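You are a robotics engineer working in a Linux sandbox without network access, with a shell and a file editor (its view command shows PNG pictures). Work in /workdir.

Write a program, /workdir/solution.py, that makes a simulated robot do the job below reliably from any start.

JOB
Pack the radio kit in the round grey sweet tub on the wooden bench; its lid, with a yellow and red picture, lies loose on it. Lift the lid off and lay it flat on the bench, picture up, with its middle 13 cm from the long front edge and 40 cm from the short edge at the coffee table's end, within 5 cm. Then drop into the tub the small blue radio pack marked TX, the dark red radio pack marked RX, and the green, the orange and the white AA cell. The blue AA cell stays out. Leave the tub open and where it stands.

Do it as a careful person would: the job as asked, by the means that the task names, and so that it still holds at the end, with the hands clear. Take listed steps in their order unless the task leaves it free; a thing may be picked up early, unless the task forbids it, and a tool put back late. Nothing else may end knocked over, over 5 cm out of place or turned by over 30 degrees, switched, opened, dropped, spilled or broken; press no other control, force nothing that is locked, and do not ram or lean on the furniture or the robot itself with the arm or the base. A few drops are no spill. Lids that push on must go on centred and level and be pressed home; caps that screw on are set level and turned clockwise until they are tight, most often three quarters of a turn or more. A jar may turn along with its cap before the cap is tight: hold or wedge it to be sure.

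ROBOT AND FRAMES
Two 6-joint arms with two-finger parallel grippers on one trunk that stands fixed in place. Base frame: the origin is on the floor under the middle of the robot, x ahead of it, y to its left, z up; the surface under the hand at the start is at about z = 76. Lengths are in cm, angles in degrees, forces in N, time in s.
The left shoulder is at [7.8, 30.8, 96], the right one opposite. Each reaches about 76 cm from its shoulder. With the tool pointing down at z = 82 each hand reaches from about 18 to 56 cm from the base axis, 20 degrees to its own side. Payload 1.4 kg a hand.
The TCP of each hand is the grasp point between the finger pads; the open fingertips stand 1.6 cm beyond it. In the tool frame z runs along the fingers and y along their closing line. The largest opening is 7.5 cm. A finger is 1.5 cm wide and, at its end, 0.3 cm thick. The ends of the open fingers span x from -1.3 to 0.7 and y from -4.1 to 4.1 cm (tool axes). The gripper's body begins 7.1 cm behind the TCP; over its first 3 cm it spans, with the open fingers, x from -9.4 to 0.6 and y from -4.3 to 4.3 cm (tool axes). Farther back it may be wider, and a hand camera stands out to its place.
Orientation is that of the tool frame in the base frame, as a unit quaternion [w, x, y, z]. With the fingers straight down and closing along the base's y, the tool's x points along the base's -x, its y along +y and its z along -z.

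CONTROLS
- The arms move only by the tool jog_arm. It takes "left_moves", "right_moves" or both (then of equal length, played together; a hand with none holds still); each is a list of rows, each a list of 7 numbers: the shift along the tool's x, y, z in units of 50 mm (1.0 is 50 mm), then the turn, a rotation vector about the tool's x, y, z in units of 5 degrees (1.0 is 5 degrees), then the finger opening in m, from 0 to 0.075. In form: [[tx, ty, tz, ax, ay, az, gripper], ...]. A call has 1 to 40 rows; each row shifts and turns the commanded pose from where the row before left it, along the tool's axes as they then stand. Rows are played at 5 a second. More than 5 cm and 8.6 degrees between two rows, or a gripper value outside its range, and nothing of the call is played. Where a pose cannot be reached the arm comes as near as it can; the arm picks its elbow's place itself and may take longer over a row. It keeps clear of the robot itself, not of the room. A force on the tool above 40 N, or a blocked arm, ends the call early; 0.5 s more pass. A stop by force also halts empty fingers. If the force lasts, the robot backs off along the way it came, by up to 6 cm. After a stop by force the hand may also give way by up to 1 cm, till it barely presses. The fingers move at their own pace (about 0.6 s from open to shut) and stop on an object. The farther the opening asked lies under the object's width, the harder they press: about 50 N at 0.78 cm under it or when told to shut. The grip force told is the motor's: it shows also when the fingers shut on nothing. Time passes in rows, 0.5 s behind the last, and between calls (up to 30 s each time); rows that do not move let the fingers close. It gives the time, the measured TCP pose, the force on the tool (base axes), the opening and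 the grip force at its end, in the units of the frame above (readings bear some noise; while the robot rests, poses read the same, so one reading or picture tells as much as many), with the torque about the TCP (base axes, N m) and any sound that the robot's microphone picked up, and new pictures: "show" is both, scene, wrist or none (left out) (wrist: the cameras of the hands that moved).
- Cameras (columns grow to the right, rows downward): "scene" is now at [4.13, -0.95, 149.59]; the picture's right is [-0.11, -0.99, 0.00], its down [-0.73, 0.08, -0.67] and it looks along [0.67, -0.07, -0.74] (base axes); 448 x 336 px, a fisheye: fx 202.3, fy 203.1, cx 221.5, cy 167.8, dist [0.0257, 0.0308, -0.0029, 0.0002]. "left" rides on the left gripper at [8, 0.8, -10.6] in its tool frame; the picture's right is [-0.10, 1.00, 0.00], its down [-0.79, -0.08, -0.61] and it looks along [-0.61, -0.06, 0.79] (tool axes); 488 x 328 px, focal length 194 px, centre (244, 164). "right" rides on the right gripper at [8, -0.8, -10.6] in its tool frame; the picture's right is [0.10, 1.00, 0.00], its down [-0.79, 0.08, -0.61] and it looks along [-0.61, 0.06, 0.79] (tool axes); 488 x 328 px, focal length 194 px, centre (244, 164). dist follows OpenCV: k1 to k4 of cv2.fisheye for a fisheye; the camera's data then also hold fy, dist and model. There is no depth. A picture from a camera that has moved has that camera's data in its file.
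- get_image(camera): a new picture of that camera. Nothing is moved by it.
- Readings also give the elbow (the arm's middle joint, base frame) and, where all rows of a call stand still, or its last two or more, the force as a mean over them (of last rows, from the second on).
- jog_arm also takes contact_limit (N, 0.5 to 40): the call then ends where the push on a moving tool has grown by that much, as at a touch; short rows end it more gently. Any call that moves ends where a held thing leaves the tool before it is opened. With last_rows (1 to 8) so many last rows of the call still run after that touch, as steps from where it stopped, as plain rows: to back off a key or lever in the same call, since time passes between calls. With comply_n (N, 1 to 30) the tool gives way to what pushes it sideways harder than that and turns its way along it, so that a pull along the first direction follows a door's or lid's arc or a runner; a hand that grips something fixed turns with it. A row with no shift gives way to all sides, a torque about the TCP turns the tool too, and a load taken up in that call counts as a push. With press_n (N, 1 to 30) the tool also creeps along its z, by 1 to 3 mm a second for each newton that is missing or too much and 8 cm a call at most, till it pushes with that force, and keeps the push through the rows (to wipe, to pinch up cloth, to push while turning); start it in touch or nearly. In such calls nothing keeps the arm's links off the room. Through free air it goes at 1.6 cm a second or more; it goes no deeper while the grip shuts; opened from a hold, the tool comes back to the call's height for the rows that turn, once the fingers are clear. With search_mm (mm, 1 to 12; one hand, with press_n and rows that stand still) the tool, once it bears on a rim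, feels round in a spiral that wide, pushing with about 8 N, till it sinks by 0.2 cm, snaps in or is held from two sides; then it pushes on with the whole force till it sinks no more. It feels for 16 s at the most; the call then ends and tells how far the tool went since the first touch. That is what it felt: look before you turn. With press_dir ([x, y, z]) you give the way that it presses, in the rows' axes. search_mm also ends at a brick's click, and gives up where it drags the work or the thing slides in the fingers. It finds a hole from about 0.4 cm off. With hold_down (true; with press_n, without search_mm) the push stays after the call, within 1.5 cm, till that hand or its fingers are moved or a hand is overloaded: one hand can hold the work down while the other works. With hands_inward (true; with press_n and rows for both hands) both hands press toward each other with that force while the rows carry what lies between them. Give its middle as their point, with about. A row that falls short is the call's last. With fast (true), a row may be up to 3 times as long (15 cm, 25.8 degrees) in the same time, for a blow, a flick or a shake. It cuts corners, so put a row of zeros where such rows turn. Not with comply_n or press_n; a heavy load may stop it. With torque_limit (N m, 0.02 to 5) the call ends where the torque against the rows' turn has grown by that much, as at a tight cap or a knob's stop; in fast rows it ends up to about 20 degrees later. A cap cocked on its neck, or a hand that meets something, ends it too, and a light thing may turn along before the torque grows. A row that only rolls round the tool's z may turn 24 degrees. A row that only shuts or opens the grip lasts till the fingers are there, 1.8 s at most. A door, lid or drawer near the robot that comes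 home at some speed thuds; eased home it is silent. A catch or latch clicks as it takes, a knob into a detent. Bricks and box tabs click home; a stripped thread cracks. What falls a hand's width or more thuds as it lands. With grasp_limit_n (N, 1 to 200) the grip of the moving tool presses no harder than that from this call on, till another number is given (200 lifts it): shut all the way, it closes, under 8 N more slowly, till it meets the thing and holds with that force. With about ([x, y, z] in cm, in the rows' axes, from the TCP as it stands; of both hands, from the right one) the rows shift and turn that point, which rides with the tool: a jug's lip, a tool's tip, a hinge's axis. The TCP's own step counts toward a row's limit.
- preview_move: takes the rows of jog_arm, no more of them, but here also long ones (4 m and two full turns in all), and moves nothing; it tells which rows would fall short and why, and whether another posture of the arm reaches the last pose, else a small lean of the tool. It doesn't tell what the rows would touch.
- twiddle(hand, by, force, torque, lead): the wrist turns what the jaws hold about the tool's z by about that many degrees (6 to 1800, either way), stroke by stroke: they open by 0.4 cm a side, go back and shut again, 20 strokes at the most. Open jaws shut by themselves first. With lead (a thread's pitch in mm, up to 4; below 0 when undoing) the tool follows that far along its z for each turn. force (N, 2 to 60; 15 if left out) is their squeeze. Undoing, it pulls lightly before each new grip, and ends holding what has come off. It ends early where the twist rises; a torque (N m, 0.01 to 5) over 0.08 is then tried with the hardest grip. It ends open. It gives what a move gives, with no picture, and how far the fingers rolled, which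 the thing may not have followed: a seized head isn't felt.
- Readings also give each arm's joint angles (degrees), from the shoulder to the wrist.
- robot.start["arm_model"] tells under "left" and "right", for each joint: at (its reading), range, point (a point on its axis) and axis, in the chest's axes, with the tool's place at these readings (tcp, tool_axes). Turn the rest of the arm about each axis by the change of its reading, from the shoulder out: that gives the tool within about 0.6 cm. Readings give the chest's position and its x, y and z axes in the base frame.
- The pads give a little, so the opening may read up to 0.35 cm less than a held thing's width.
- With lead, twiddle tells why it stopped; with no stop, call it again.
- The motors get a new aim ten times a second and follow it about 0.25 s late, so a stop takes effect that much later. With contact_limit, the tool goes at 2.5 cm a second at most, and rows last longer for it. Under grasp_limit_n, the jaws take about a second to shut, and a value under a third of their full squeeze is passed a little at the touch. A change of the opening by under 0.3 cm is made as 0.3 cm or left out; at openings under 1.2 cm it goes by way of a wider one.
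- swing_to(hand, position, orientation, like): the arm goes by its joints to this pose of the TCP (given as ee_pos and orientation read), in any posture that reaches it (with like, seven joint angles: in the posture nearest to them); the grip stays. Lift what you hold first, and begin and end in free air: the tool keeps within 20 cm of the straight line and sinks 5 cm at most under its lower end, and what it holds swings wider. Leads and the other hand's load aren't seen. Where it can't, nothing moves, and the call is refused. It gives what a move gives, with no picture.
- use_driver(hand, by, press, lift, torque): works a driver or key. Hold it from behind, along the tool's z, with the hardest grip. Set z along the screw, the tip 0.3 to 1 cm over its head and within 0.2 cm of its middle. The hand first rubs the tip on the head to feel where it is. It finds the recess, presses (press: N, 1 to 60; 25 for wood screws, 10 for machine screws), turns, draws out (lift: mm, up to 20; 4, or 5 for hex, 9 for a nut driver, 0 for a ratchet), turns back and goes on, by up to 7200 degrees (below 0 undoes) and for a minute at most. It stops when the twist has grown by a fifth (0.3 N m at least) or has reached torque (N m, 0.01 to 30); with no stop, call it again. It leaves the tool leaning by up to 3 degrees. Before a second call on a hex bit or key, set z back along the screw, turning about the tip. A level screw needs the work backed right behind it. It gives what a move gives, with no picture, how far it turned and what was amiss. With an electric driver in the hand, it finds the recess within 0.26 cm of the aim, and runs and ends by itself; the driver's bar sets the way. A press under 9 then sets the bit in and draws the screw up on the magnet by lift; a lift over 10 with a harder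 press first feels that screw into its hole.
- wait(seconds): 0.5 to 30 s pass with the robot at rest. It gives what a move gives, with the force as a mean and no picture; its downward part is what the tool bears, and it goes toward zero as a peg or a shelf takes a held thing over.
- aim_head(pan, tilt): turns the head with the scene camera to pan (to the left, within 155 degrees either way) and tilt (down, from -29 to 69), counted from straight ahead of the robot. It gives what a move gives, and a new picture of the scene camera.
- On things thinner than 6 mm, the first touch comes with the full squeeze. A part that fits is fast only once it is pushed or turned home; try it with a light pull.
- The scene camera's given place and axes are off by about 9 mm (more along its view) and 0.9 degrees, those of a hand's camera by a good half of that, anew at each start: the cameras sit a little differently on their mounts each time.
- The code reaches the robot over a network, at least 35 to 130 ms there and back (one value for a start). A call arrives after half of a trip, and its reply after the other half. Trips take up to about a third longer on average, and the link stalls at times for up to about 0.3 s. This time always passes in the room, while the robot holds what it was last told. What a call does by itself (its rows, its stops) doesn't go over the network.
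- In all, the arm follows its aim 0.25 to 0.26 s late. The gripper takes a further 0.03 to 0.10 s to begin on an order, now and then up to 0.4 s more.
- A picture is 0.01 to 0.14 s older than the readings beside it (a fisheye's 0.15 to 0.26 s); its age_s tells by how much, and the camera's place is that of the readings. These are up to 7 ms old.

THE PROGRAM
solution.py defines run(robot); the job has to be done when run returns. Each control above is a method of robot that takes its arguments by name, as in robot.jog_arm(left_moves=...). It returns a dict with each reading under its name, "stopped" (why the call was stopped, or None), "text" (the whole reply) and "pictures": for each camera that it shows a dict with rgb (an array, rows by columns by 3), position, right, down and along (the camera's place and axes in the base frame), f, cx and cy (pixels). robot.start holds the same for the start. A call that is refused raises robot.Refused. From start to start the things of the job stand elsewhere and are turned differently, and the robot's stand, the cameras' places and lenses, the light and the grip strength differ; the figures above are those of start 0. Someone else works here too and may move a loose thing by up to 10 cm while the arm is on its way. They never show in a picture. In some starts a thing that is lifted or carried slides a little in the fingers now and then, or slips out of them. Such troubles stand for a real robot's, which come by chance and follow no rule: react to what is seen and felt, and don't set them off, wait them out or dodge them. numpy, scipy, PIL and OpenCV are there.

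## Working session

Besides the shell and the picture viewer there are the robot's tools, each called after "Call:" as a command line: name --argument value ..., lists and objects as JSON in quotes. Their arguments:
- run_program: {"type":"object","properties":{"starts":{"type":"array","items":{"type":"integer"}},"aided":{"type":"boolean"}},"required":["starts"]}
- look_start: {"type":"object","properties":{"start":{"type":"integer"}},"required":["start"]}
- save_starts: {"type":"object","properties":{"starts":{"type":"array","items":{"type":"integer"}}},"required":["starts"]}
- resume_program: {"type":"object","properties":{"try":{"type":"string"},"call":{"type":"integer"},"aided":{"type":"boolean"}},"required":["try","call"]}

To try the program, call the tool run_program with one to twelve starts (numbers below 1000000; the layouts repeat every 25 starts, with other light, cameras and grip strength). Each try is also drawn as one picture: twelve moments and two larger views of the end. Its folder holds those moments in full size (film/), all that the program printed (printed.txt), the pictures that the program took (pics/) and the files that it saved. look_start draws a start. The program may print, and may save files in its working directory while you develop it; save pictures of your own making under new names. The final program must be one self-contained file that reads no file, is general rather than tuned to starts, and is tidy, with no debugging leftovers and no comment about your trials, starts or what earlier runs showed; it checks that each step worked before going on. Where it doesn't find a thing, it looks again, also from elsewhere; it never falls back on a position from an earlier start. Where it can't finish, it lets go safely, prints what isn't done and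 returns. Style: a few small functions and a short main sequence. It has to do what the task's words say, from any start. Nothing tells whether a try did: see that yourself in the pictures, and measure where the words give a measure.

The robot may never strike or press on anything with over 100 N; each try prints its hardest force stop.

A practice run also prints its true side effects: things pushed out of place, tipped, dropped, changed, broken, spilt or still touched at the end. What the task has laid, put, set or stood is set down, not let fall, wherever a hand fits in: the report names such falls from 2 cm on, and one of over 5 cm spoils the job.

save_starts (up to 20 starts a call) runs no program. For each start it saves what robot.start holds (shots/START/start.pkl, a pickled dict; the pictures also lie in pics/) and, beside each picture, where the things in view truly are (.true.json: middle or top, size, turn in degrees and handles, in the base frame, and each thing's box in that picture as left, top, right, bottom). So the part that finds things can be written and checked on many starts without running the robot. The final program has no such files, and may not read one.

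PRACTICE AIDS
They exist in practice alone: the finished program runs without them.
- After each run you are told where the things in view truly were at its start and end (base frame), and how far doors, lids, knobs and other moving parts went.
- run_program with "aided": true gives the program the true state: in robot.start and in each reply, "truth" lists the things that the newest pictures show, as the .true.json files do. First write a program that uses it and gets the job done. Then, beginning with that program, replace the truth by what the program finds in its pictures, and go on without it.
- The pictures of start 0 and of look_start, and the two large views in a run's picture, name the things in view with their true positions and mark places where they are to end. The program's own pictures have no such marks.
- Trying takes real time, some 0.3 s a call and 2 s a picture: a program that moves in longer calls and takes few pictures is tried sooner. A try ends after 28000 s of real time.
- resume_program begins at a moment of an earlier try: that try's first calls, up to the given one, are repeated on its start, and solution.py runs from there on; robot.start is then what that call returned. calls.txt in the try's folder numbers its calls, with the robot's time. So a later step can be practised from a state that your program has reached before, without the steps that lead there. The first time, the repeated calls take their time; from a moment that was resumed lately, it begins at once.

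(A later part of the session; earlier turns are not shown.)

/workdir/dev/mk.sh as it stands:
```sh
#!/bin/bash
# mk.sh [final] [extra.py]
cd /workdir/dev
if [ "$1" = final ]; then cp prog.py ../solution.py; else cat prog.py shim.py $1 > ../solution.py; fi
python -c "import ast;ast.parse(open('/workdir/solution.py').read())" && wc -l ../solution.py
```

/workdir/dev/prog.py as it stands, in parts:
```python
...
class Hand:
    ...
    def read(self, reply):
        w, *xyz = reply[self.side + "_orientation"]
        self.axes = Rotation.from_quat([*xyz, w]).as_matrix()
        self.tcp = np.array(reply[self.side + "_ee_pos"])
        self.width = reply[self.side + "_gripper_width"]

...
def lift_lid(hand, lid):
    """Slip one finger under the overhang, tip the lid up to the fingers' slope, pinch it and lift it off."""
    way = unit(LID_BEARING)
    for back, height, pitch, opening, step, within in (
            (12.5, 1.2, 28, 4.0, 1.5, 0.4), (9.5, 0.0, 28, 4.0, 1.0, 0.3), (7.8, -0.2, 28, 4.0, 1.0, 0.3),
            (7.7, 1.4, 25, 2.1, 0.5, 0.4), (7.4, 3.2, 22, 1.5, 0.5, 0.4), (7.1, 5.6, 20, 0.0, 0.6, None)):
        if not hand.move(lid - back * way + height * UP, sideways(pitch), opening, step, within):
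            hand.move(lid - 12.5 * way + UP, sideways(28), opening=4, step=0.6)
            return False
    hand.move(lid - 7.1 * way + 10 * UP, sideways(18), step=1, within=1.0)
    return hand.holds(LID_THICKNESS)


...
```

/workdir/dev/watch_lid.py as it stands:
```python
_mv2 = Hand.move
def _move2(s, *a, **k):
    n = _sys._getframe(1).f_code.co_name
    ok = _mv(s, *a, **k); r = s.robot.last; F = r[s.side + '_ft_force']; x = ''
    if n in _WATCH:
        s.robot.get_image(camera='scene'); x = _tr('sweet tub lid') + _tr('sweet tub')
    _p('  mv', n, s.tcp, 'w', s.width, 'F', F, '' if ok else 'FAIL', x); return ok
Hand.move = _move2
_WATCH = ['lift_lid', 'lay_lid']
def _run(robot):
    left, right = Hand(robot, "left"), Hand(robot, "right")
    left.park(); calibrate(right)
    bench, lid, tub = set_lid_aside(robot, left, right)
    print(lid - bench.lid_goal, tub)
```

Call:
run_program --starts '[76,79,56,31,59,26]' --aided true

```text
start 76: the program ran to its end; ended at 55 s after 43 calls; force stops 0; side effects: none; picture: runs/023_start76/film.png
truly, at the start (base frame, cm): sweet tub lid middle [40.7, 4.0, 81.3], turned -90.0 degrees; green AA cell middle [30.3, -16.4, 76.7], turned -76.0 degrees; sweet tub middle [43.0, 5.0, 78.5], turned -90.0 degrees; orange AA cell middle [52.8, -33.9, 76.7], turned -158.0 degrees; white AA cell middle [43.9, -24.9, 76.7], turned 34.0 degrees; radio receiver middle [43.5, -12.0, 77.3], turned -90.0 degrees; radio transmitter middle [31.5, -12.0, 77.3], turned -90.0 degrees; radio transmitter power button middle [28.4, -12.0, 78.7], slid to -0.0 (shut 0.0, open 0.2); copy button middle [57.4, -17.1, 79.9], slid to -0.0 (shut 0.0, open 0.2); backup drive power switch middle [59.6, -14.2, 80.0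], turned to -12.0 degrees (shut -12.0, open 12.0); erase button middle [59.4, -7.3, 80.5], slid to -0.0 (shut 0.0, open 0.2); stop button middle [59.0, -4.7, 80.5], slid to -0.0 (shut 0.0, open 0.2); card backup drive middle [59.5, -17.5, 77.8], turned -101.0 degrees; record button middle [58.6, -2.1, 80.5], slid to -0.0 (shut 0.0, open 0.2); red memory card middle [61.3, -17.9, 79.5], turned -101.0 degrees; recorder power switch middle [58.3, 0.6, 80.6], turned to -12.0 degrees (shut -12.0, open 12.0)
truly, at the end (base frame, cm): sweet tub lid middle [40.4, 32.5, 76.2], turned -90.0 degrees; test bench top [63.5, -5.0, 76.0], turned -90.0 degrees; green AA cell middle [30.3, -16.4, 76.7], turned -76.0 degrees; sweet tub middle [43.2, 6.3, 78.5], turned -85.0 degrees; orange AA cell middle [52.8, -33.9, 76.7], turned -158.0 degrees; white AA cell middle [43.9, -24.9, 76.7], turned 34.0 degrees; radio receiver middle [43.5, -12.0, 77.3], turned -90.0 degrees; radio transmitter middle [31.5, -12.0, 77.3], turned -90.0 degrees; blue AA cell middle [58.0, -45.8, 76.7], turned -55.0 degrees; clear adapter pack middle [61.5, -57.5, 76.8], turned -99.0 degrees; cell test button middle [62.0, -31.4, 78.5], slid to -0.0 (shut 0.0, open 0.2); sponge middle [61.5, -69.0, 77.6]
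truly, parts that move: radio transmitter power button slides from 0 (shut) to 2 (open) mm: -0 at the start, -0 to -0 on the way, -0 at the end; copy button slides from 0 (shut) to 2 (open) mm: -0 at the start, -0 to -0 on the way, -0 at the end; backup drive power switch turns from -12 (shut) to 12 (open) degrees: -12 at the start, -12 to -12 on the way, -12 at the end; erase button slides from 0 (shut) to 2 (open) mm: -0 at the start, -0 to -0 on the way, -0 at the end; stop button slides from 0 (shut) to 2 (open) mm: -0 at the start, -0 to -0 on the way, -0 at the end; record button slides from 0 (shut) to 2 (open) mm: -0 at the start, -0 to -0 on the way, -0 at the end; recorder power switch turns from -12 (shut) to 12 (open) degrees: -12 at the start, -12 to -12 on the way, -12 at the end; cell test button slides from 0 (shut) to 2 (open) mm: -0 at the start, -0 to -0 on the way, -0 at the end
[0.61 0.76 0.5 ] [42.75  6.9  81.  ]

start 79: the program ran to its end; ended at 55 s after 43 calls; force stops 0; side effects: none; picture: runs/023_start79/film.png
truly, at the start (base frame, cm): sweet tub lid middle [45.7, 4.0, 81.3], turned -90.0 degrees; green AA cell middle [40.5, -31.6, 76.7], turned 40.0 degrees; sweet tub middle [48.0, 5.0, 78.5], turned -90.0 degrees; orange AA cell middle [40.0, -23.2, 76.7], turned 155.0 degrees; radio receiver middle [48.5, -12.0, 77.3], turned -90.0 degrees; radio transmitter middle [36.5, -12.0, 77.3], turned -90.0 degrees; copy button middle [62.4, -17.1, 79.9], slid to -0.0 (shut 0.0, open 0.2); backup drive power switch middle [64.6, -14.2, 80.0], turned to -12.0 degrees (shut -12.0, open 12.0); cable test button middle [63.6, 42.0, 80.5], slid to -0.0 (shut 0.0, open 0.2); card backup drive middle [64.5, -17.5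, 77.8], turned -101.0 degrees; red memory card middle [66.3, -17.9, 79.5], turned -101.0 degrees; erase button middle [64.4, -7.3, 80.5], slid to -0.0 (shut 0.0, open 0.2); stop button middle [64.0, -4.7, 80.5], slid to -0.0 (shut 0.0, open 0.2); cell test button middle [67.0, -31.4, 78.5], slid to -0.0 (shut 0.0, open 0.2); tone generator power switch middle [63.4, 26.7, 80.4], turned to -12.0 degrees (shut -12.0, open 12.0); cable tester power switch middle [64.9, 53.1, 80.6], turned to -12.0 degrees (shut -12.0, open 12.0)
truly, at the end (base frame, cm): sweet tub lid middle [45.4, 29.0, 76.2], turned -90.0 degrees; test bench top [68.5, -5.0, 76.0], turned -90.0 degrees; green AA cell middle [40.5, -31.6, 76.7], turned 40.0 degrees; sweet tub middle [47.8, 5.5, 78.5], turned -90.0 degrees; orange AA cell middle [40.0, -23.2, 76.7], turned 155.0 degrees; white AA cell middle [51.2, -34.9, 76.7], turned -3.0 degrees; radio receiver middle [48.5, -12.0, 77.3], turned -90.0 degrees; radio transmitter middle [36.5, -12.0, 77.3], turned -90.0 degrees; blue AA cell middle [63.0, -45.8, 76.7], turned -55.0 degrees; clear adapter pack middle [66.5, -57.5, 76.8], turned -99.0 degrees
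truly, parts that move: copy button slides from 0 (shut) to 2 (open) mm: -0 at the start, -0 to -0 on the way, -0 at the end; backup drive power switch turns from -12 (shut) to 12 (open) degrees: -12 at the start, -12 to -12 on the way, -12 at the end; cable test button slides from 0 (shut) to 2 (open) mm: -0 at the start, -0 to -0 on the way, -0 at the end; erase button slides from 0 (shut) to 2 (open) mm: -0 at the start, -0 to -0 on the way, -0 at the end; stop button slides from 0 (shut) to 2 (open) mm: -0 at the start, -0 to -0 on the way, -0 at the end; cell test button slides from 0 (shut) to 2 (open) mm: -0 at the start, -0 to -0 on the way, -0 at the end; tone generator power switch turns from -12 (shut) to 12 (open) degrees: -12 at the start, -12 to -12 on the way, -12 at the end; cable tester power switch turns from -12 (shut) to 12 (open) degrees: -12 at the start, -12 to -12 on the way, -12 at the end
[ 0.6  -0.35  0.5 ] [49.5   4.95 81.  ]

start 56: the program ran to its end; ended at 54 s after 41 calls; force stops 0; side effects: none; picture: runs/023_start56/film.png
truly, at the start (base frame, cm): sweet tub lid middle [45.7, 4.0, 81.3], turned -90.0 degrees; green AA cell middle [42.7, -20.4, 76.7], turned -27.0 degrees; sweet tub middle [48.0, 5.0, 78.5], turned -90.0 degrees; orange AA cell middle [57.0, -28.6, 76.7], turned 77.0 degrees; white AA cell middle [46.5, -27.5, 76.7], turned -173.0 degrees; radio receiver middle [48.5, -12.0, 77.3], turned -90.0 degrees; radio transmitter middle [36.5, -12.0, 77.3], turned -90.0 degrees; backup drive power switch middle [64.6, -14.2, 80.0], turned to -12.0 degrees (shut -12.0, open 12.0); cable test button middle [63.6, 42.0, 80.5], slid to -0.0 (shut 0.0, open 0.2); erase button middle [64.4,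 -7.3, 80.5], slid to -0.0 (shut 0.0, open 0.2); stop button middle [64.0, -4.7, 80.5], slid to -0.0 (shut 0.0, open 0.2); card backup drive middle [64.5, -17.5, 77.8], turned -101.0 degrees; record button middle [63.6, -2.1, 80.5], slid to -0.0 (shut 0.0, open 0.2); red memory card middle [66.3, -17.9, 79.5], turned -101.0 degrees; recorder power switch middle [63.3, 0.6, 80.6], turned to -12.0 degrees (shut -12.0, open 12.0); cable tester power switch middle [64.9, 53.1, 80.6], turned to -12.0 degrees (shut -12.0, open 12.0)
truly, at the end (base frame, cm): sweet tub lid middle [45.7, 30.0, 76.2], turned -91.0 degrees; test bench top [68.5, -5.0, 76.0], turned -90.0 degrees; green AA cell middle [42.7, -20.4, 76.7], turned -27.0 degrees; sweet tub middle [47.9, 6.3, 78.5], turned -83.0 degrees; orange AA cell middle [57.0, -28.6, 76.7], turned 77.0 degrees; white AA cell middle [46.5, -27.5, 76.7], turned -173.0 degrees; radio receiver middle [48.5, -12.0, 77.3], turned -90.0 degrees; radio transmitter middle [36.5, -12.0, 77.3], turned -90.0 degrees; blue AA cell middle [63.0, -45.8, 76.7], turned -55.0 degrees; clear adapter pack middle [66.5, -57.5, 76.8], turned -99.0 degrees
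truly, parts that move: backup drive power switch turns from -12 (shut) to 12 (open) degrees: -12 at the start, -12 to -12 on the way, -12 at the end; cable test button slides from 0 (shut) to 2 (open) mm: -0 at the start, -0 to -0 on the way, -0 at the end; erase button slides from 0 (shut) to 2 (open) mm: -0 at the start, -0 to -0 on the way, -0 at the end; stop button slides from 0 (shut) to 2 (open) mm: -0 at the start, -0 to -0 on the way, -0 at the end; record button slides from 0 (shut) to 2 (open) mm: -0 at the start, -0 to -0 on the way, -0 at the end; recorder power switch turns from -12 (shut) to 12 (open) degrees: -12 at the start, -12 to -12 on the way, -12 at the end; cable tester power switch turns from -12 (shut) to 12 (open) degrees: -12 at the start, -12 to -12 on the way, -12 at the end; copy button slides from 0 (shut) to 2 (open) mm: -0 at the start, -0 to -0 on the way, -0 at the end
[ 0.91 -0.4   0.5 ] [48.3   6.45 81.  ]

start 31: the program ran to its end; ended at 55 s after 43 calls; force stops 0; side effects: none; picture: runs/023_start31/film.png
truly, at the start (base frame, cm): sweet tub lid middle [45.7, 4.0, 81.3], turned -90.0 degrees; green AA cell middle [42.7, -20.4, 76.7], turned -27.0 degrees; sweet tub middle [48.0, 5.0, 78.5], turned -90.0 degrees; orange AA cell middle [57.0, -28.6, 76.7], turned 77.0 degrees; white AA cell middle [46.5, -27.5, 76.7], turned -173.0 degrees; radio receiver middle [48.5, -12.0, 77.3], turned -90.0 degrees; radio transmitter middle [36.5, -12.0, 77.3], turned -90.0 degrees; cable test button middle [63.6, 42.0, 80.5], slid to -0.0 (shut 0.0, open 0.2); backup drive power switch middle [64.6, -14.2, 80.0], turned to -12.0 degrees (shut -12.0, open 12.0); erase button middle [64.4, -7.3, 80.5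], slid to -0.0 (shut 0.0, open 0.2); card backup drive middle [64.5, -17.5, 77.8], turned -101.0 degrees; stop button middle [64.0, -4.7, 80.5], slid to -0.0 (shut 0.0, open 0.2); cable tester power switch middle [64.9, 53.1, 80.6], turned to -12.0 degrees (shut -12.0, open 12.0); record button middle [63.6, -2.1, 80.5], slid to -0.0 (shut 0.0, open 0.2); red memory card middle [66.3, -17.9, 79.5], turned -101.0 degrees; tone generator power switch middle [63.4, 26.7, 80.4], turned to -12.0 degrees (shut -12.0, open 12.0)
truly, at the end (base frame, cm): sweet tub lid middle [45.0, 30.7, 76.2], turned -91.0 degrees; green AA cell middle [42.7, -20.4, 76.7], turned -27.0 degrees; sweet tub middle [49.3, 8.1, 78.5], turned -69.0 degrees; orange AA cell middle [57.0, -28.6, 76.7], turned 77.0 degrees; white AA cell middle [46.5, -27.5, 76.7], turned -173.0 degrees; radio receiver middle [48.5, -12.0, 77.3], turned -90.0 degrees; radio transmitter middle [36.5, -12.0, 77.3], turned -90.0 degrees; blue AA cell middle [63.0, -45.8, 76.7], turned -55.0 degrees; clear adapter pack middle [66.5, -57.5, 76.8], turned -99.0 degrees
truly, parts that move: cable test button slides from 0 (shut) to 2 (open) mm: -0 at the start, -0 to -0 on the way, -0 at the end; backup drive power switch turns from -12 (shut) to 12 (open) degrees: -12 at the start, -12 to -12 on the way, -12 at the end; erase button slides from 0 (shut) to 2 (open) mm: -0 at the start, -0 to -0 on the way, -0 at the end; stop button slides from 0 (shut) to 2 (open) mm: -0 at the start, -0 to -0 on the way, -0 at the end; cable tester power switch turns from -12 (shut) to 12 (open) degrees: -12 at the start, -12 to -12 on the way, -12 at the end; record button slides from 0 (shut) to 2 (open) mm: -0 at the start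, -0 to -0 on the way, -0 at the end; tone generator power switch turns from -12 (shut) to 12 (open) degrees: -12 at the start, -12 to -12 on the way, -12 at the end; recorder power switch turns from -12 (shut) to 12 (open) degrees: -12 at the start, -12 to -12 on the way, -12 at the end
[0.41 0.38 0.5 ] [50.25  7.8  81.  ]

start 59: the program ran to its end; ended at 53 s after 43 calls; force stops 0; side effects: none; picture: runs/023_start59/film.png
truly, at the start (base frame, cm): sweet tub lid middle [45.7, 4.0, 81.3], turned -90.0 degrees; sweet tub middle [48.0, 5.0, 78.5], turned -90.0 degrees; orange AA cell middle [43.0, -23.6, 76.7], turned 57.0 degrees; white AA cell middle [34.9, -17.1, 76.7], turned 75.0 degrees; radio receiver middle [48.5, -12.0, 77.3], turned -90.0 degrees; radio transmitter middle [36.5, -12.0, 77.3], turned -90.0 degrees; cable test button middle [63.6, 42.0, 80.5], slid to -0.0 (shut 0.0, open 0.2); backup drive power switch middle [64.6, -14.2, 80.0], turned to -12.0 degrees (shut -12.0, open 12.0); erase button middle [64.4, -7.3, 80.5], slid to -0.0 (shut 0.0, open 0.2); card backup drive middle [64.5, -17.5, 77.8], turned -101.0 degrees; stop button middle [64.0, -4.7, 80.5], slid to -0.0 (shut 0.0, open 0.2); cable tester power switch middle [64.9, 53.1, 80.6], turned to -12.0 degrees (shut -12.0, open 12.0); red memory card middle [66.3, -17.9, 79.5], turned -101.0 degrees; tone generator power switch middle [63.4, 26.7, 80.4], turned to -12.0 degrees (shut -12.0, open 12.0); recorder power switch middle [63.3, 0.6, 80.6], turned to -12.0 degrees (shut -12.0, open 12.0); cable tester middle [67.2, 47.0, 78.2], turned -97.0 degrees
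truly, at the end (base frame, cm): sweet tub lid middle [44.4, 29.9, 76.2], turned -91.0 degrees; test bench top [68.5, -5.0, 76.0], turned -90.0 degrees; green AA cell middle [49.7, -26.8, 76.7], turned -121.0 degrees; sweet tub middle [48.6, 5.7, 78.5], turned -83.0 degrees; orange AA cell middle [43.0, -23.6, 76.7], turned 57.0 degrees; white AA cell middle [34.9, -17.1, 76.7], turned 75.0 degrees; radio receiver middle [48.5, -12.0, 77.3], turned -90.0 degrees; radio transmitter middle [36.5, -12.0, 77.3], turned -90.0 degrees; blue AA cell middle [63.0, -45.8, 76.7], turned -55.0 degrees; clear adapter pack middle [66.5, -57.5, 76.8], turned -99.0 degrees
truly, parts that move: cable test button slides from 0 (shut) to 2 (open) mm: -0 at the start, -0 to -0 on the way, -0 at the end; backup drive power switch turns from -12 (shut) to 12 (open) degrees: -12 at the start, -12 to -12 on the way, -12 at the end; erase button slides from 0 (shut) to 2 (open) mm: -0 at the start, -0 to -0 on the way, -0 at the end; stop button slides from 0 (shut) to 2 (open) mm: -0 at the start, -0 to -0 on the way, -0 at the end; cable tester power switch turns from -12 (shut) to 12 (open) degrees: -12 at the start, -12 to -12 on the way, -12 at the end; tone generator power switch turns from -12 (shut) to 12 (open) degrees: -12 at the start, -12 to -12 on the way, -12 at the end; recorder power switch turns from -12 (shut) to 12 (open) degrees: -12 at the start, -12 to -12 on the way, -12 at the end; copy button slides from 0 (shut) to 2 (open) mm: -0 at the start, -0 to -0 on the way, -0 at the end
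[-0.34 -0.17  0.5 ] [49.8  6.9 81. ]

start 26: the program ran to its end; ended at 57 s after 44 calls; force stops 0; side effects: none; picture: runs/023_start26/film.png
truly, at the start (base frame, cm): sweet tub lid middle [40.7, 4.0, 81.3], turned -90.0 degrees; green AA cell middle [30.3, -16.4, 76.7], turned -76.0 degrees; sweet tub middle [43.0, 5.0, 78.5], turned -90.0 degrees; white AA cell middle [43.9, -24.9, 76.7], turned 34.0 degrees; radio receiver middle [43.5, -12.0, 77.3], turned -90.0 degrees; radio transmitter middle [31.5, -12.0, 77.3], turned -90.0 degrees; radio transmitter power button middle [28.4, -12.0, 78.7], slid to -0.0 (shut 0.0, open 0.2); copy button middle [57.4, -17.1, 79.9], slid to -0.0 (shut 0.0, open 0.2); cable test button middle [58.6, 42.0, 80.5], slid to -0.0 (shut 0.0, open 0.2); backup drive power switch middle [59.6, -14.2, 80.0], turned to -12.0 degrees (shut -12.0, open 12.0); erase button middle [59.4, -7.3, 80.5], slid to -0.0 (shut 0.0, open 0.2); card backup drive middle [59.5, -17.5, 77.8], turned -101.0 degrees; stop button middle [59.0, -4.7, 80.5], slid to -0.0 (shut 0.0, open 0.2); red memory card middle [61.3, -17.9, 79.5], turned -101.0 degrees; cable tester power switch middle [59.9, 53.1, 80.6], turned to -12.0 degrees (shut -12.0, open 12.0); record button middle [58.6, -2.1, 80.5], slid to -0.0 (shut 0.0, open 0.2)
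truly, at the end (base frame, cm): sweet tub lid middle [41.1, 29.8, 76.2], turned -90.0 degrees; test bench top [63.5, -5.0, 76.0], turned -90.0 degrees; green AA cell middle [30.3, -16.4, 76.7], turned -76.0 degrees; sweet tub middle [43.2, 6.1, 78.5], turned -84.0 degrees; orange AA cell middle [52.8, -33.9, 76.7], turned -158.0 degrees; white AA cell middle [43.9, -24.9, 76.7], turned 34.0 degrees; radio receiver middle [43.5, -12.0, 77.3], turned -90.0 degrees; radio transmitter middle [31.5, -12.0, 77.3], turned -90.0 degrees; blue AA cell middle [58.0, -45.8, 76.7], turned -55.0 degrees; clear adapter pack middle [61.5, -57.5, 76.8], turned -99.0 degrees; cell test button middle [62.0, -31.4, 78.5], slid to -0.0 (shut 0.0, open 0.2); sponge middle [61.5, -69.0, 77.6]; cell tester middle [63.5, -29.5, 77.6], turned -80.0 degrees
truly, parts that move: radio transmitter power button slides from 0 (shut) to 2 (open) mm: -0 at the start, -0 to -0 on the way, -0 at the end; copy button slides from 0 (shut) to 2 (open) mm: -0 at the start, -0 to -0 on the way, -0 at the end; cable test button slides from 0 (shut) to 2 (open) mm: -0 at the start, -0 to -0 on the way, -0 at the end; backup drive power switch turns from -12 (shut) to 12 (open) degrees: -12 at the start, -12 to -12 on the way, -12 at the end; erase button slides from 0 (shut) to 2 (open) mm: -0 at the start, -0 to -0 on the way, -0 at the end; stop button slides from 0 (shut) to 2 (open) mm: -0 at the start, -0 to -0 on the way, -0 at the end; cable tester power switch turns from -12 (shut) to 12 (open) degrees: -12 at the start, -12 to -12 on the way, -12 at the end; record button slides from 0 (shut) to 2 (open) mm: -0 at the start, -0 to -0 on the way, -0 at the end
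[ 0.61 -0.42  0.5 ] [41.55  7.2  81.  ]
```

```bash
cd /workdir/runs; for s in 31 76 56; do echo == $s; grep -E 'lift_lid|lay_lid|fit_lid|overview' 023_start$s/trace.txt | cut -c1-220; done
```

```text
== 31
  4 overview corner [32.36 70.38] goal [45.3  30.36 76.  ] lid [46.65  3.6  81.5 ] tub None | true [45.7, 4.0, 81.3] 0 t0 | true [48.0, 5.0, 78.5] 0 t0
  7 fit_lid [45.43  4.15 82.34] | true [45.7, 4.0, 81.3] 0 t0
  9 fit_lid [45.35  4.17 82.32] | true [45.7, 4.0, 81.3] 0 t0
 12   mv lift_lid [36.37 -4.73 83.21] w 4.02 F [0.7, -2.2, 0.1]  | true [45.7, 4.0, 81.3] 0 t0| true [48.0, 5.0, 78.5] 0 t0
 15   mv lift_lid [38.63 -2.49 82.35] w 4.02 F [-1.6, -1.3, 2.4]  | true [45.7, 4.0, 81.3] 0 t0| true [48.0, 5.0, 78.5] 0 t0
 17   mv lift_lid [39.84 -1.33 82.15] w 4.02 F [-1.4, -1.8, 2.3]  | true [45.7, 4.0, 81.3] 0 t0| true [48.0, 5.0, 78.5] 0 t0
 20   mv lift_lid [39.88 -1.27 83.71] w 2.11 F [1.1, 2.3, -4.4]  | true [45.9, 4.2, 81.7] 0 t5| true [48.0, 5.0, 78.5] 0 t0
 22   mv lift_lid [40.12 -0.97 85.57] w 1.48 F [0.9, 1.5, -3.0]  | true [46.2, 4.4, 82.4] 0 t15| true [48.0, 5.0, 78.5] 0 t0
 24   mv lift_lid [40.35 -0.91 87.97] w 0.35 F [1.4, 1.2, 3.5]  | true [46.3, 4.2, 84.0] 2 t22| true [49.3, 8.1, 78.5] 21 t0
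 26   mv lift_lid [40.27 -0.91 92.18] w 0.35 F [1.3, 1.2, -1.1]  | true [46.3, 4.2, 88.2] 1 t21| true [49.3, 8.1, 78.5] 21 t0
 26 lift_lid True
 28   mv lay_lid [38.95 25.77 92.6 ] w 0.35 F [-1.6, -6.0, 0.5]  | true [45.2, 30.7, 87.9] 2 t24| true [49.3, 8.1, 78.5] 21 t0
 30   mv lay_lid [38.95 25.69 86.92] w 0.35 F [-2.3, -5.9, 1.6]  | true [45.1, 30.3, 81.6] 3 t28| true [49.3, 8.1, 78.5] 21 t0
 32   mv lay_lid [39.12 26.53 84.82] w 0.35 F [-2.3, -7.5, 3.7]  | true [45.5, 31.2, 80.0] 2 t25| true [49.3, 8.1, 78.5] 21 t0
 34   mv lay_lid [39.1  26.36 84.19] w 2.46 F [-0.4, -1.4, 0.8]  | true [45.4, 31.1, 79.2] 1 t19| true [49.3, 8.1, 78.5] 21 t0
 36   mv lay_lid [38.29 25.75 79.91] w 3.47 F [-3.5, -8.3, 2.6]  | true [44.9, 30.8, 76.8] -2 t4| true [49.3, 8.1, 78.5] 21 t0
 39   mv lay_lid [35.88 22.69 79.9 ] w 3.47 F [3.8, 4.3, -1.3]  | true [45.0, 30.7, 76.2] -1 t0| true [49.3, 8.1, 78.5] 21 t0
 43 overview corner [32.48 70.27] goal [45.34 30.22 76.  ] lid [45.75 30.6  76.5 ] tub [50.25  7.8  81.  ] | true [45.0, 30.7, 76.2] -1 t0 | true [49.3, 8.1, 78.5] 21 t0
== 76
  4 overview corner [27.57 73.34] goal [39.86 33.12 76.  ] lid [40.2   4.65 81.5 ] tub None | true [40.7, 4.0, 81.3] 0 t0 | true [43.0, 5.0, 78.5] 0 t0
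  7 fit_lid [39.99  4.31 81.84] | true [40.7, 4.0, 81.3] 0 t0
  9 fit_lid [40.1   4.2  81.86] | true [40.7, 4.0, 81.3] 0 t0
 12   mv lift_lid [31.24 -4.63 83.03] w 4.0 F [-0.8, -0.5, 0.5]  | true [40.7, 4.0, 81.3] 0 t0| true [43.0, 5.0, 78.5] 0 t0
 15   mv lift_lid [33.34 -2.45 81.82] w 4.0 F [-1.4, 0.7, 1.9]  | true [40.7, 4.0, 81.3] 0 t0| true [43.0, 5.0, 78.5] 0 t0
 17   mv lift_lid [34.71 -1.37 81.62] w 4.0 F [-2.3, -0.2, 2.2]  | true [40.7, 4.0, 81.3] 0 t0| true [43.0, 5.0, 78.5] 0 t0
 20   mv lift_lid [34.65 -1.3  83.23] w 2.11 F [1.3, 0.9, -3.6]  | true [40.9, 4.2, 81.6] 0 t4| true [43.0, 5.0, 78.5] 0 t0
 22   mv lift_lid [34.95 -0.99 85.18] w 1.49 F [1.4, 1.1, -2.5]  | true [41.3, 4.5, 82.4] 0 t15| true [43.0, 5.0, 78.5] 0 t0
 24   mv lift_lid [35.01 -0.84 87.48] w 0.37 F [1.3, 1.5, -0.7]  | true [41.3, 4.3, 83.9] 1 t22| true [43.2, 6.3, 78.5] 5 t0
 26   mv lift_lid [35.07 -0.8  91.71] w 0.37 F [1.4, 1.7, -4.9]  | true [41.2, 4.5, 88.3] 1 t19| true [43.2, 6.3, 78.5] 5 t0
 26 lift_lid True
 28   mv lay_lid [34.52 27.72 92.18] w 0.37 F [-1.5, -6.8, 1.1]  | true [40.6, 32.8, 88.2] 2 t23| true [43.2, 6.3, 78.5] 5 t0
 30   mv lay_lid [34.62 27.52 86.7 ] w 0.37 F [-1.7, -6.0, 1.0]  | true [40.4, 32.5, 82.3] 3 t26| true [43.2, 6.3, 78.5] 5 t0
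 32   mv lay_lid [34.74 28.01 84.08] w 0.37 F [-0.9, -5.1, 3.0]  | true [40.7, 33.1, 80.0] 2 t24| true [43.2, 6.3, 78.5] 5 t0
 34   mv lay_lid [34.81 27.98 84.1 ] w 2.48 F [-1.7, -3.1, 3.7]  | true [40.5, 32.9, 79.5] 1 t21| true [43.2, 6.3, 78.5] 5 t0
 36   mv lay_lid [34.16 27.21 79.16] w 3.47 F [-1.9, -6.3, 2.3]  | true [40.3, 32.6, 76.9] -1 t4| true [43.2, 6.3, 78.5] 5 t0
 39   mv lay_lid [31.44 24.22 79.15] w 3.47 F [2.6, 5.0, -1.4]  | true [40.4, 32.5, 76.2] 0 t0| true [43.2, 6.3, 78.5] 5 t0
 43 overview corner [27.68 73.24] goal [39.89 32.99 76.  ] lid [40.5  33.75 76.5 ] tub [42.75  6.9  81.  ] | true [40.4, 32.5, 76.2] 0 t0 | true [43.2, 6.3, 78.5] 5 t0
== 56
  4 overview corner [32.82 70.72] goal [45.52 30.63 76.  ] lid [46.2   4.35 81.5 ] tub None | true [45.7, 4.0, 81.3] 0 t0 | true [48.0, 5.0, 78.5] 0 t0
  7 fit_lid [45.44  4.19 82.3 ] | true [45.7, 4.0, 81.3] 0 t0
  9 fit_lid [45.38  4.26 82.39] | true [45.7, 4.0, 81.3] 0 t0
 11   mv lift_lid [36.35 -4.79 83.36] w 4.0 F [-0.8, -0.7, 3.6]  | true [45.7, 4.0, 81.3] 0 t0| true [48.0, 5.0, 78.5] 0 t0
 13   mv lift_lid [38.64 -2.38 82.56] w 4.0 F [-2.5, -1.3, 1.3]  | true [45.7, 4.0, 81.3] 0 t0| true [48.0, 5.0, 78.5] 0 t0
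 15   mv lift_lid [39.8  -1.24 82.22] w 4.0 F [-2.5, -0.8, 1.8]  | true [45.7, 4.0, 81.3] 0 t0| true [48.0, 5.0, 78.5] 0 t0
 18   mv lift_lid [39.95 -1.19 83.79] w 2.09 F [0.9, 1.1, -3.3]  | true [46.0, 4.2, 81.7] 0 t6| true [48.0, 5.0, 78.5] 0 t0
 20   mv lift_lid [40.11 -1.04 85.41] w 1.51 F [2.1, 3.3, -4.7]  | true [46.3, 4.5, 82.3] 0 t14| true [48.0, 5.0, 78.5] 0 t0
 22   mv lift_lid [40.35 -0.8  88.03] w 0.38 F [2.1, 0.5, -2.9]  | true [46.4, 4.4, 83.8] 2 t22| true [47.9, 6.3, 78.5] 7 t0
 24   mv lift_lid [40.36 -0.87 92.29] w 0.38 F [0.2, 0.1, -4.0]  | true [46.5, 4.4, 88.3] 1 t21| true [47.9, 6.3, 78.5] 7 t0
 24 lift_lid True
 26   mv lay_lid [39.76 25.45 92.88] w 0.38 F [-2.4, -6.1, 1.3]  | true [46.2, 30.4, 88.1] 2 t24| true [47.9, 6.3, 78.5] 7 t0
 28   mv lay_lid [39.7  25.45 86.97] w 0.38 F [-1.3, -4.1, 1.0]  | true [46.0, 30.1, 81.7] 2 t28| true [47.9, 6.3, 78.5] 7 t0
 30   mv lay_lid [39.84 25.91 84.91] w 0.38 F [-1.8, -5.2, 2.8]  | true [46.3, 30.7, 80.0] 2 t25| true [47.9, 6.3, 78.5] 7 t0
 32   mv lay_lid [39.76 25.83 84.23] w 2.49 F [-2.6, -4.3, 2.0]  | true [46.2, 30.5, 79.2] 1 t19| true [47.9, 6.3, 78.5] 7 t0
 34   mv lay_lid [39.1  25.33 79.93] w 3.48 F [-3.3, -6.8, 1.3]  | true [45.6, 30.1, 76.9] -2 t4| true [47.9, 6.3, 78.5] 7 t0
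 37   mv lay_lid [36.46 22.24 79.89] w 3.45 F [3.7, 5.9, -0.8]  | true [45.7, 30.0, 76.2] -1 t0| true [47.9, 6.3, 78.5] 7 t0
 41 overview corner [32.79 70.66] goal [45.44 30.55 76.  ] lid [46.35 30.15 76.5 ] tub [48.3   6.45 81.  ] | true [45.7, 30.0, 76.2] -1 t0 | true [47.9, 6.3, 78.5] 7 t0
```

```bash
cd /workdir/dev; cp prog.py prog_v4.py; python - <<'EOF'
s=open('prog.py').read()
old="""            (7.7, 1.4, 25, 2.1, 0.5, 0.4), (7.4, 3.2, 22, 1.5, 0.5, 0.4), (7.1, 5.6, 20, 0.0, 0.6, None)):
"""
new="""            (7.7, 1.4, 25, 2.1, 0.5, 0.4), (7.4, 3.2, 21, 1.5, 0.5, 0.4), (7.0, 4.8, 18, 1.5, 0.5, 0.4),
            (7.0, 7.0, 18, 0.0, 0.8, None)):
"""
assert old in s
open('prog.py','w').write(s.replace(old,new))
EOF
./mk.sh watch_lid.py
```

```text
799 ../solution.py
```

Call:
run_program --starts '[76,79,56,31,59,26]' --aided true

```text
start 76: the program ran to its end; ended at 58 s after 47 calls; force stops 0; side effects: none; picture: runs/024_start76/film.png
truly, at the start (base frame, cm): sweet tub lid middle [40.7, 4.0, 81.3], turned -90.0 degrees; green AA cell middle [30.3, -16.4, 76.7], turned -76.0 degrees; sweet tub middle [43.0, 5.0, 78.5], turned -90.0 degrees; orange AA cell middle [52.8, -33.9, 76.7], turned -158.0 degrees; white AA cell middle [43.9, -24.9, 76.7], turned 34.0 degrees; radio receiver middle [43.5, -12.0, 77.3], turned -90.0 degrees; radio transmitter middle [31.5, -12.0, 77.3], turned -90.0 degrees; radio transmitter power button middle [28.4, -12.0, 78.7], slid to -0.0 (shut 0.0, open 0.2); copy button middle [57.4, -17.1, 79.9], slid to -0.0 (shut 0.0, open 0.2); backup drive power switch middle [59.6, -14.2, 80.0], turned to -12.0 degrees (shut -12.0, open 12.0); erase button middle [59.4, -7.3, 80.5], slid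 to -0.0 (shut 0.0, open 0.2); stop button middle [59.0, -4.7, 80.5], slid to -0.0 (shut 0.0, open 0.2); card backup drive middle [59.5, -17.5, 77.8], turned -101.0 degrees; record button middle [58.6, -2.1, 80.5], slid to -0.0 (shut 0.0, open 0.2); red memory card middle [61.3, -17.9, 79.5], turned -101.0 degrees; recorder power switch middle [58.3, 0.6, 80.6], turned to -12.0 degrees (shut -12.0, open 12.0)
truly, at the end (base frame, cm): sweet tub lid middle [40.6, 32.1, 76.2], turned -91.0 degrees; test bench top [63.5, -5.0, 76.0], turned -90.0 degrees; green AA cell middle [30.3, -16.4, 76.7], turned -76.0 degrees; sweet tub middle [43.0, 5.0, 78.5], turned -90.0 degrees; orange AA cell middle [52.8, -33.9, 76.7], turned -158.0 degrees; white AA cell middle [43.9, -24.9, 76.7], turned 34.0 degrees; radio receiver middle [43.5, -12.0, 77.3], turned -90.0 degrees; radio transmitter middle [31.5, -12.0, 77.3], turned -90.0 degrees; blue AA cell middle [58.0, -45.8, 76.7], turned -55.0 degrees; clear adapter pack middle [61.5, -57.5, 76.8], turned -99.0 degrees; cell test button middle [62.0, -31.4, 78.5], slid to -0.0 (shut 0.0, open 0.2); sponge middle [61.5, -69.0, 77.6]; cell tester middle [63.5, -29.5, 77.6], turned -80.0 degrees
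truly, parts that move: radio transmitter power button slides from 0 (shut) to 2 (open) mm: -0 at the start, -0 to -0 on the way, -0 at the end; copy button slides from 0 (shut) to 2 (open) mm: -0 at the start, -0 to -0 on the way, -0 at the end; backup drive power switch turns from -12 (shut) to 12 (open) degrees: -12 at the start, -12 to -12 on the way, -12 at the end; erase button slides from 0 (shut) to 2 (open) mm: -0 at the start, -0 to -0 on the way, -0 at the end; stop button slides from 0 (shut) to 2 (open) mm: -0 at the start, -0 to -0 on the way, -0 at the end; record button slides from 0 (shut) to 2 (open) mm: -0 at the start, -0 to -0 on the way, -0 at the end; recorder power switch turns from -12 (shut) to 12 (open) degrees: -12 at the start, -12 to -12 on the way, -12 at the end; cell test button slides from 0 (shut) to 2 (open) mm: -0 at the start, -0 to -0 on the way, -0 at the end
[0.78 0.47 0.5 ] [42.6  5.7 81. ]

start 79: the program ran to its end; ended at 55 s after 45 calls; force stops 0; side effects: none; picture: runs/024_start79/film.png
truly, at the start (base frame, cm): sweet tub lid middle [45.7, 4.0, 81.3], turned -90.0 degrees; green AA cell middle [40.5, -31.6, 76.7], turned 40.0 degrees; sweet tub middle [48.0, 5.0, 78.5], turned -90.0 degrees; orange AA cell middle [40.0, -23.2, 76.7], turned 155.0 degrees; radio receiver middle [48.5, -12.0, 77.3], turned -90.0 degrees; radio transmitter middle [36.5, -12.0, 77.3], turned -90.0 degrees; copy button middle [62.4, -17.1, 79.9], slid to -0.0 (shut 0.0, open 0.2); backup drive power switch middle [64.6, -14.2, 80.0], turned to -12.0 degrees (shut -12.0, open 12.0); cable test button middle [63.6, 42.0, 80.5], slid to -0.0 (shut 0.0, open 0.2); card backup drive middle [64.5, -17.5,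 77.8], turned -101.0 degrees; red memory card middle [66.3, -17.9, 79.5], turned -101.0 degrees; erase button middle [64.4, -7.3, 80.5], slid to -0.0 (shut 0.0, open 0.2); stop button middle [64.0, -4.7, 80.5], slid to -0.0 (shut 0.0, open 0.2); cell test button middle [67.0, -31.4, 78.5], slid to -0.0 (shut 0.0, open 0.2); tone generator power switch middle [63.4, 26.7, 80.4], turned to -12.0 degrees (shut -12.0, open 12.0); cable tester power switch middle [64.9, 53.1, 80.6], turned to -12.0 degrees (shut -12.0, open 12.0)
truly, at the end (base frame, cm): sweet tub lid middle [45.4, 28.9, 76.2], turned -90.0 degrees; test bench top [68.5, -5.0, 76.0], turned -90.0 degrees; green AA cell middle [40.5, -31.6, 76.7], turned 40.0 degrees; sweet tub middle [48.0, 5.0, 78.5], turned -90.0 degrees; orange AA cell middle [40.0, -23.2, 76.7], turned 155.0 degrees; white AA cell middle [51.2, -34.9, 76.7], turned -3.0 degrees; radio receiver middle [48.5, -12.0, 77.3], turned -90.0 degrees; radio transmitter middle [36.5, -12.0, 77.3], turned -90.0 degrees; blue AA cell middle [63.0, -45.8, 76.7], turned -55.0 degrees; clear adapter pack middle [66.5, -57.5, 76.8], turned -99.0 degrees
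truly, parts that move: copy button slides from 0 (shut) to 2 (open) mm: -0 at the start, -0 to -0 on the way, -0 at the end; backup drive power switch turns from -12 (shut) to 12 (open) degrees: -12 at the start, -12 to -12 on the way, -12 at the end; cable test button slides from 0 (shut) to 2 (open) mm: -0 at the start, -0 to -0 on the way, -0 at the end; erase button slides from 0 (shut) to 2 (open) mm: -0 at the start, -0 to -0 on the way, -0 at the end; stop button slides from 0 (shut) to 2 (open) mm: -0 at the start, -0 to -0 on the way, -0 at the end; cell test button slides from 0 (shut) to 2 (open) mm: -0 at the start, -0 to -0 on the way, -0 at the end; tone generator power switch turns from -12 (shut) to 12 (open) degrees: -12 at the start, -12 to -12 on the way, -12 at the end; cable tester power switch turns from -12 (shut) to 12 (open) degrees: -12 at the start, -12 to -12 on the way, -12 at the end
[ 0.6 -0.5  0.5] [49.65  4.5  81.  ]

start 56: the program ran to its end; ended at 59 s after 47 calls; force stops 0; side effects: none; picture: runs/024_start56/film.png
truly, at the start (base frame, cm): sweet tub lid middle [45.7, 4.0, 81.3], turned -90.0 degrees; green AA cell middle [42.7, -20.4, 76.7], turned -27.0 degrees; sweet tub middle [48.0, 5.0, 78.5], turned -90.0 degrees; orange AA cell middle [57.0, -28.6, 76.7], turned 77.0 degrees; white AA cell middle [46.5, -27.5, 76.7], turned -173.0 degrees; radio receiver middle [48.5, -12.0, 77.3], turned -90.0 degrees; radio transmitter middle [36.5, -12.0, 77.3], turned -90.0 degrees; backup drive power switch middle [64.6, -14.2, 80.0], turned to -12.0 degrees (shut -12.0, open 12.0); cable test button middle [63.6, 42.0, 80.5], slid to -0.0 (shut 0.0, open 0.2); erase button middle [64.4, -7.3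, 80.5], slid to -0.0 (shut 0.0, open 0.2); stop button middle [64.0, -4.7, 80.5], slid to -0.0 (shut 0.0, open 0.2); card backup drive middle [64.5, -17.5, 77.8], turned -101.0 degrees; record button middle [63.6, -2.1, 80.5], slid to -0.0 (shut 0.0, open 0.2); red memory card middle [66.3, -17.9, 79.5], turned -101.0 degrees; recorder power switch middle [63.3, 0.6, 80.6], turned to -12.0 degrees (shut -12.0, open 12.0); cable tester power switch middle [64.9, 53.1, 80.6], turned to -12.0 degrees (shut -12.0, open 12.0)
truly, at the end (base frame, cm): sweet tub lid middle [45.5, 30.0, 76.2], turned -89.0 degrees; test bench top [68.5, -5.0, 76.0], turned -90.0 degrees; green AA cell middle [42.7, -20.4, 76.7], turned -27.0 degrees; sweet tub middle [48.0, 5.0, 78.5], turned -90.0 degrees; orange AA cell middle [57.0, -28.6, 76.7], turned 77.0 degrees; white AA cell middle [46.5, -27.5, 76.7], turned -173.0 degrees; radio receiver middle [48.5, -12.0, 77.3], turned -90.0 degrees; radio transmitter middle [36.5, -12.0, 77.3], turned -90.0 degrees; blue AA cell middle [63.0, -45.8, 76.7], turned -55.0 degrees; clear adapter pack middle [66.5, -57.5, 76.8], turned -99.0 degrees
truly, parts that move: backup drive power switch turns from -12 (shut) to 12 (open) degrees: -12 at the start, -12 to -12 on the way, -12 at the end; cable test button slides from 0 (shut) to 2 (open) mm: -0 at the start, -0 to -0 on the way, -0 at the end; erase button slides from 0 (shut) to 2 (open) mm: -0 at the start, -0 to -0 on the way, -0 at the end; stop button slides from 0 (shut) to 2 (open) mm: -0 at the start, -0 to -0 on the way, -0 at the end; record button slides from 0 (shut) to 2 (open) mm: -0 at the start, -0 to -0 on the way, -0 at the end; recorder power switch turns from -12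 (shut) to 12 (open) degrees: -12 at the start, -12 to -12 on the way, -12 at the end; cable tester power switch turns from -12 (shut) to 12 (open) degrees: -12 at the start, -12 to -12 on the way, -12 at the end; copy button slides from 0 (shut) to 2 (open) mm: -0 at the start, -0 to -0 on the way, -0 at the end
[ 0.75 -0.23  0.5 ] [48.45  5.25 81.  ]

start 31: the program ran to its end; ended at 57 s after 46 calls; force stops 0; side effects: none; picture: runs/024_start31/film.png
truly, at the start (base frame, cm): sweet tub lid middle [45.7, 4.0, 81.3], turned -90.0 degrees; green AA cell middle [42.7, -20.4, 76.7], turned -27.0 degrees; sweet tub middle [48.0, 5.0, 78.5], turned -90.0 degrees; orange AA cell middle [57.0, -28.6, 76.7], turned 77.0 degrees; white AA cell middle [46.5, -27.5, 76.7], turned -173.0 degrees; radio receiver middle [48.5, -12.0, 77.3], turned -90.0 degrees; radio transmitter middle [36.5, -12.0, 77.3], turned -90.0 degrees; cable test button middle [63.6, 42.0, 80.5], slid to -0.0 (shut 0.0, open 0.2); backup drive power switch middle [64.6, -14.2, 80.0], turned to -12.0 degrees (shut -12.0, open 12.0); erase button middle [64.4, -7.3, 80.5], slid to -0.0 (shut 0.0, open 0.2); card backup drive middle [64.5, -17.5, 77.8], turned -101.0 degrees; stop button middle [64.0, -4.7, 80.5], slid to -0.0 (shut 0.0, open 0.2); cable tester power switch middle [64.9, 53.1, 80.6], turned to -12.0 degrees (shut -12.0, open 12.0); record button middle [63.6, -2.1, 80.5], slid to -0.0 (shut 0.0, open 0.2); red memory card middle [66.3, -17.9, 79.5], turned -101.0 degrees; tone generator power switch middle [63.4, 26.7, 80.4], turned to -12.0 degrees (shut -12.0, open 12.0)
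truly, at the end (base frame, cm): sweet tub lid middle [44.9, 30.6, 76.2], turned -90.0 degrees; green AA cell middle [42.7, -20.4, 76.7], turned -27.0 degrees; sweet tub middle [48.0, 5.0, 78.5], turned -90.0 degrees; orange AA cell middle [57.0, -28.6, 76.7], turned 77.0 degrees; white AA cell middle [46.5, -27.5, 76.7], turned -173.0 degrees; radio receiver middle [48.5, -12.0, 77.3], turned -90.0 degrees; radio transmitter middle [36.5, -12.0, 77.3], turned -90.0 degrees; blue AA cell middle [63.0, -45.8, 76.7], turned -55.0 degrees; clear adapter pack middle [66.5, -57.5, 76.8], turned -99.0 degrees
truly, parts that move: cable test button slides from 0 (shut) to 2 (open) mm: -0 at the start, -0 to -0 on the way, -0 at the end; backup drive power switch turns from -12 (shut) to 12 (open) degrees: -12 at the start, -12 to -12 on the way, -12 at the end; erase button slides from 0 (shut) to 2 (open) mm: -0 at the start, -0 to -0 on the way, -0 at the end; stop button slides from 0 (shut) to 2 (open) mm: -0 at the start, -0 to -0 on the way, -0 at the end; cable tester power switch turns from -12 (shut) to 12 (open) degrees: -12 at the start, -12 to -12 on the way, -12 at the end; record button slides from 0 (shut) to 2 (open) mm: -0 at the start, -0 to -0 on the way, -0 at the end; tone generator power switch turns from -12 (shut) to 12 (open) degrees: -12 at the start, -12 to -12 on the way, -12 at the end; recorder power switch turns from -12 (shut) to 12 (open) degrees: -12 at the start, -12 to -12 on the way, -12 at the end
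[0.39 0.38 0.5 ] [48.75  4.65 81.  ]

start 59: the program ran to its end; ended at 52 s after 44 calls; force stops 0; side effects: none; picture: runs/024_start59/film.png
truly, at the start (base frame, cm): sweet tub lid middle [45.7, 4.0, 81.3], turned -90.0 degrees; sweet tub middle [48.0, 5.0, 78.5], turned -90.0 degrees; orange AA cell middle [43.0, -23.6, 76.7], turned 57.0 degrees; white AA cell middle [34.9, -17.1, 76.7], turned 75.0 degrees; radio receiver middle [48.5, -12.0, 77.3], turned -90.0 degrees; radio transmitter middle [36.5, -12.0, 77.3], turned -90.0 degrees; cable test button middle [63.6, 42.0, 80.5], slid to -0.0 (shut 0.0, open 0.2); backup drive power switch middle [64.6, -14.2, 80.0], turned to -12.0 degrees (shut -12.0, open 12.0); erase button middle [64.4, -7.3, 80.5], slid to -0.0 (shut 0.0, open 0.2); card backup drive middle [64.5, -17.5, 77.8], turned -101.0 degrees; stop button middle [64.0, -4.7, 80.5], slid to -0.0 (shut 0.0, open 0.2); cable tester power switch middle [64.9, 53.1, 80.6], turned to -12.0 degrees (shut -12.0, open 12.0); red memory card middle [66.3, -17.9, 79.5], turned -101.0 degrees; tone generator power switch middle [63.4, 26.7, 80.4], turned to -12.0 degrees (shut -12.0, open 12.0); recorder power switch middle [63.3, 0.6, 80.6], turned to -12.0 degrees (shut -12.0, open 12.0); cable tester middle [67.2, 47.0, 78.2], turned -97.0 degrees
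truly, at the end (base frame, cm): sweet tub lid middle [44.5, 30.1, 76.2], turned -91.0 degrees; test bench top [68.5, -5.0, 76.0], turned -90.0 degrees; green AA cell middle [49.7, -26.8, 76.7], turned -121.0 degrees; sweet tub middle [48.0, 5.0, 78.5], turned -90.0 degrees; orange AA cell middle [43.0, -23.6, 76.7], turned 57.0 degrees; white AA cell middle [34.9, -17.1, 76.7], turned 75.0 degrees; radio receiver middle [48.5, -12.0, 77.3], turned -90.0 degrees; radio transmitter middle [36.5, -12.0, 77.3], turned -90.0 degrees; blue AA cell middle [63.0, -45.8, 76.7], turned -55.0 degrees; clear adapter pack middle [66.5, -57.5, 76.8], turned -99.0 degrees
truly, parts that move: cable test button slides from 0 (shut) to 2 (open) mm: -0 at the start, -0 to -0 on the way, -0 at the end; backup drive power switch turns from -12 (shut) to 12 (open) degrees: -12 at the start, -12 to -12 on the way, -12 at the end; erase button slides from 0 (shut) to 2 (open) mm: -0 at the start, -0 to -0 on the way, -0 at the end; stop button slides from 0 (shut) to 2 (open) mm: -0 at the start, -0 to -0 on the way, -0 at the end; cable tester power switch turns from -12 (shut) to 12 (open) degrees: -12 at the start, -12 to -12 on the way, -12 at the end; tone generator power switch turns from -12 (shut) to 12 (open) degrees: -12 at the start, -12 to -12 on the way, -12 at the end; recorder power switch turns from -12 (shut) to 12 (open) degrees: -12 at the start, -12 to -12 on the way, -12 at the end; copy button slides from 0 (shut) to 2 (open) mm: -0 at the start, -0 to -0 on the way, -0 at the end
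[-0.37  0.01  0.5 ] [49.05  6.15 81.  ]

start 26: the program ran to its end; ended at 58 s after 46 calls; force stops 0; side effects: none; picture: runs/024_start26/film.png
truly, at the start (base frame, cm): sweet tub lid middle [40.7, 4.0, 81.3], turned -90.0 degrees; green AA cell middle [30.3, -16.4, 76.7], turned -76.0 degrees; sweet tub middle [43.0, 5.0, 78.5], turned -90.0 degrees; white AA cell middle [43.9, -24.9, 76.7], turned 34.0 degrees; radio receiver middle [43.5, -12.0, 77.3], turned -90.0 degrees; radio transmitter middle [31.5, -12.0, 77.3], turned -90.0 degrees; radio transmitter power button middle [28.4, -12.0, 78.7], slid to -0.0 (shut 0.0, open 0.2); copy button middle [57.4, -17.1, 79.9], slid to -0.0 (shut 0.0, open 0.2); cable test button middle [58.6, 42.0, 80.5], slid to -0.0 (shut 0.0, open 0.2); backup drive power switch middle [59.6, -14.2, 80.0], turned to -12.0 degrees (shut -12.0, open 12.0); erase button middle [59.4, -7.3, 80.5], slid to -0.0 (shut 0.0, open 0.2); card backup drive middle [59.5, -17.5, 77.8], turned -101.0 degrees; stop button middle [59.0, -4.7, 80.5], slid to -0.0 (shut 0.0, open 0.2); red memory card middle [61.3, -17.9, 79.5], turned -101.0 degrees; cable tester power switch middle [59.9, 53.1, 80.6], turned to -12.0 degrees (shut -12.0, open 12.0); record button middle [58.6, -2.1, 80.5], slid to -0.0 (shut 0.0, open 0.2)
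truly, at the end (base frame, cm): sweet tub lid middle [40.8, 29.6, 76.2], turned -89.0 degrees; test bench top [63.5, -5.0, 76.0], turned -90.0 degrees; green AA cell middle [30.3, -16.4, 76.7], turned -76.0 degrees; sweet tub middle [43.0, 5.0, 78.5], turned -90.0 degrees; orange AA cell middle [52.8, -33.9, 76.7], turned -158.0 degrees; white AA cell middle [43.9, -24.9, 76.7], turned 34.0 degrees; radio receiver middle [43.5, -12.0, 77.3], turned -90.0 degrees; radio transmitter middle [31.5, -12.0, 77.3], turned -90.0 degrees; blue AA cell middle [58.0, -45.8, 76.7], turned -55.0 degrees; clear adapter pack middle [61.5, -57.5, 76.8], turned -99.0 degrees; cell test button middle [62.0, -31.4, 78.5], slid to -0.0 (shut 0.0, open 0.2); sponge middle [61.5, -69.0, 77.6]; cell tester middle [63.5, -29.5, 77.6], turned -80.0 degrees
truly, parts that move: radio transmitter power button slides from 0 (shut) to 2 (open) mm: -0 at the start, -0 to -0 on the way, -0 at the end; copy button slides from 0 (shut) to 2 (open) mm: -0 at the start, -0 to -0 on the way, -0 at the end; cable test button slides from 0 (shut) to 2 (open) mm: -0 at the start, -0 to -0 on the way, -0 at the end; backup drive power switch turns from -12 (shut) to 12 (open) degrees: -12 at the start, -12 to -12 on the way, -12 at the end; erase button slides from 0 (shut) to 2 (open) mm: -0 at the start, -0 to -0 on the way, -0 at the end; stop button slides from 0 (shut) to 2 (open) mm: -0 at the start, -0 to -0 on the way, -0 at the end; cable tester power switch turns from -12 (shut) to 12 (open) degrees: -12 at the start, -12 to -12 on the way, -12 at the end; record button slides from 0 (shut) to 2 (open) mm: -0 at the start, -0 to -0 on the way, -0 at the end
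[ 0.48 -0.63  0.5 ] [41.25  6.15 81.  ]
```

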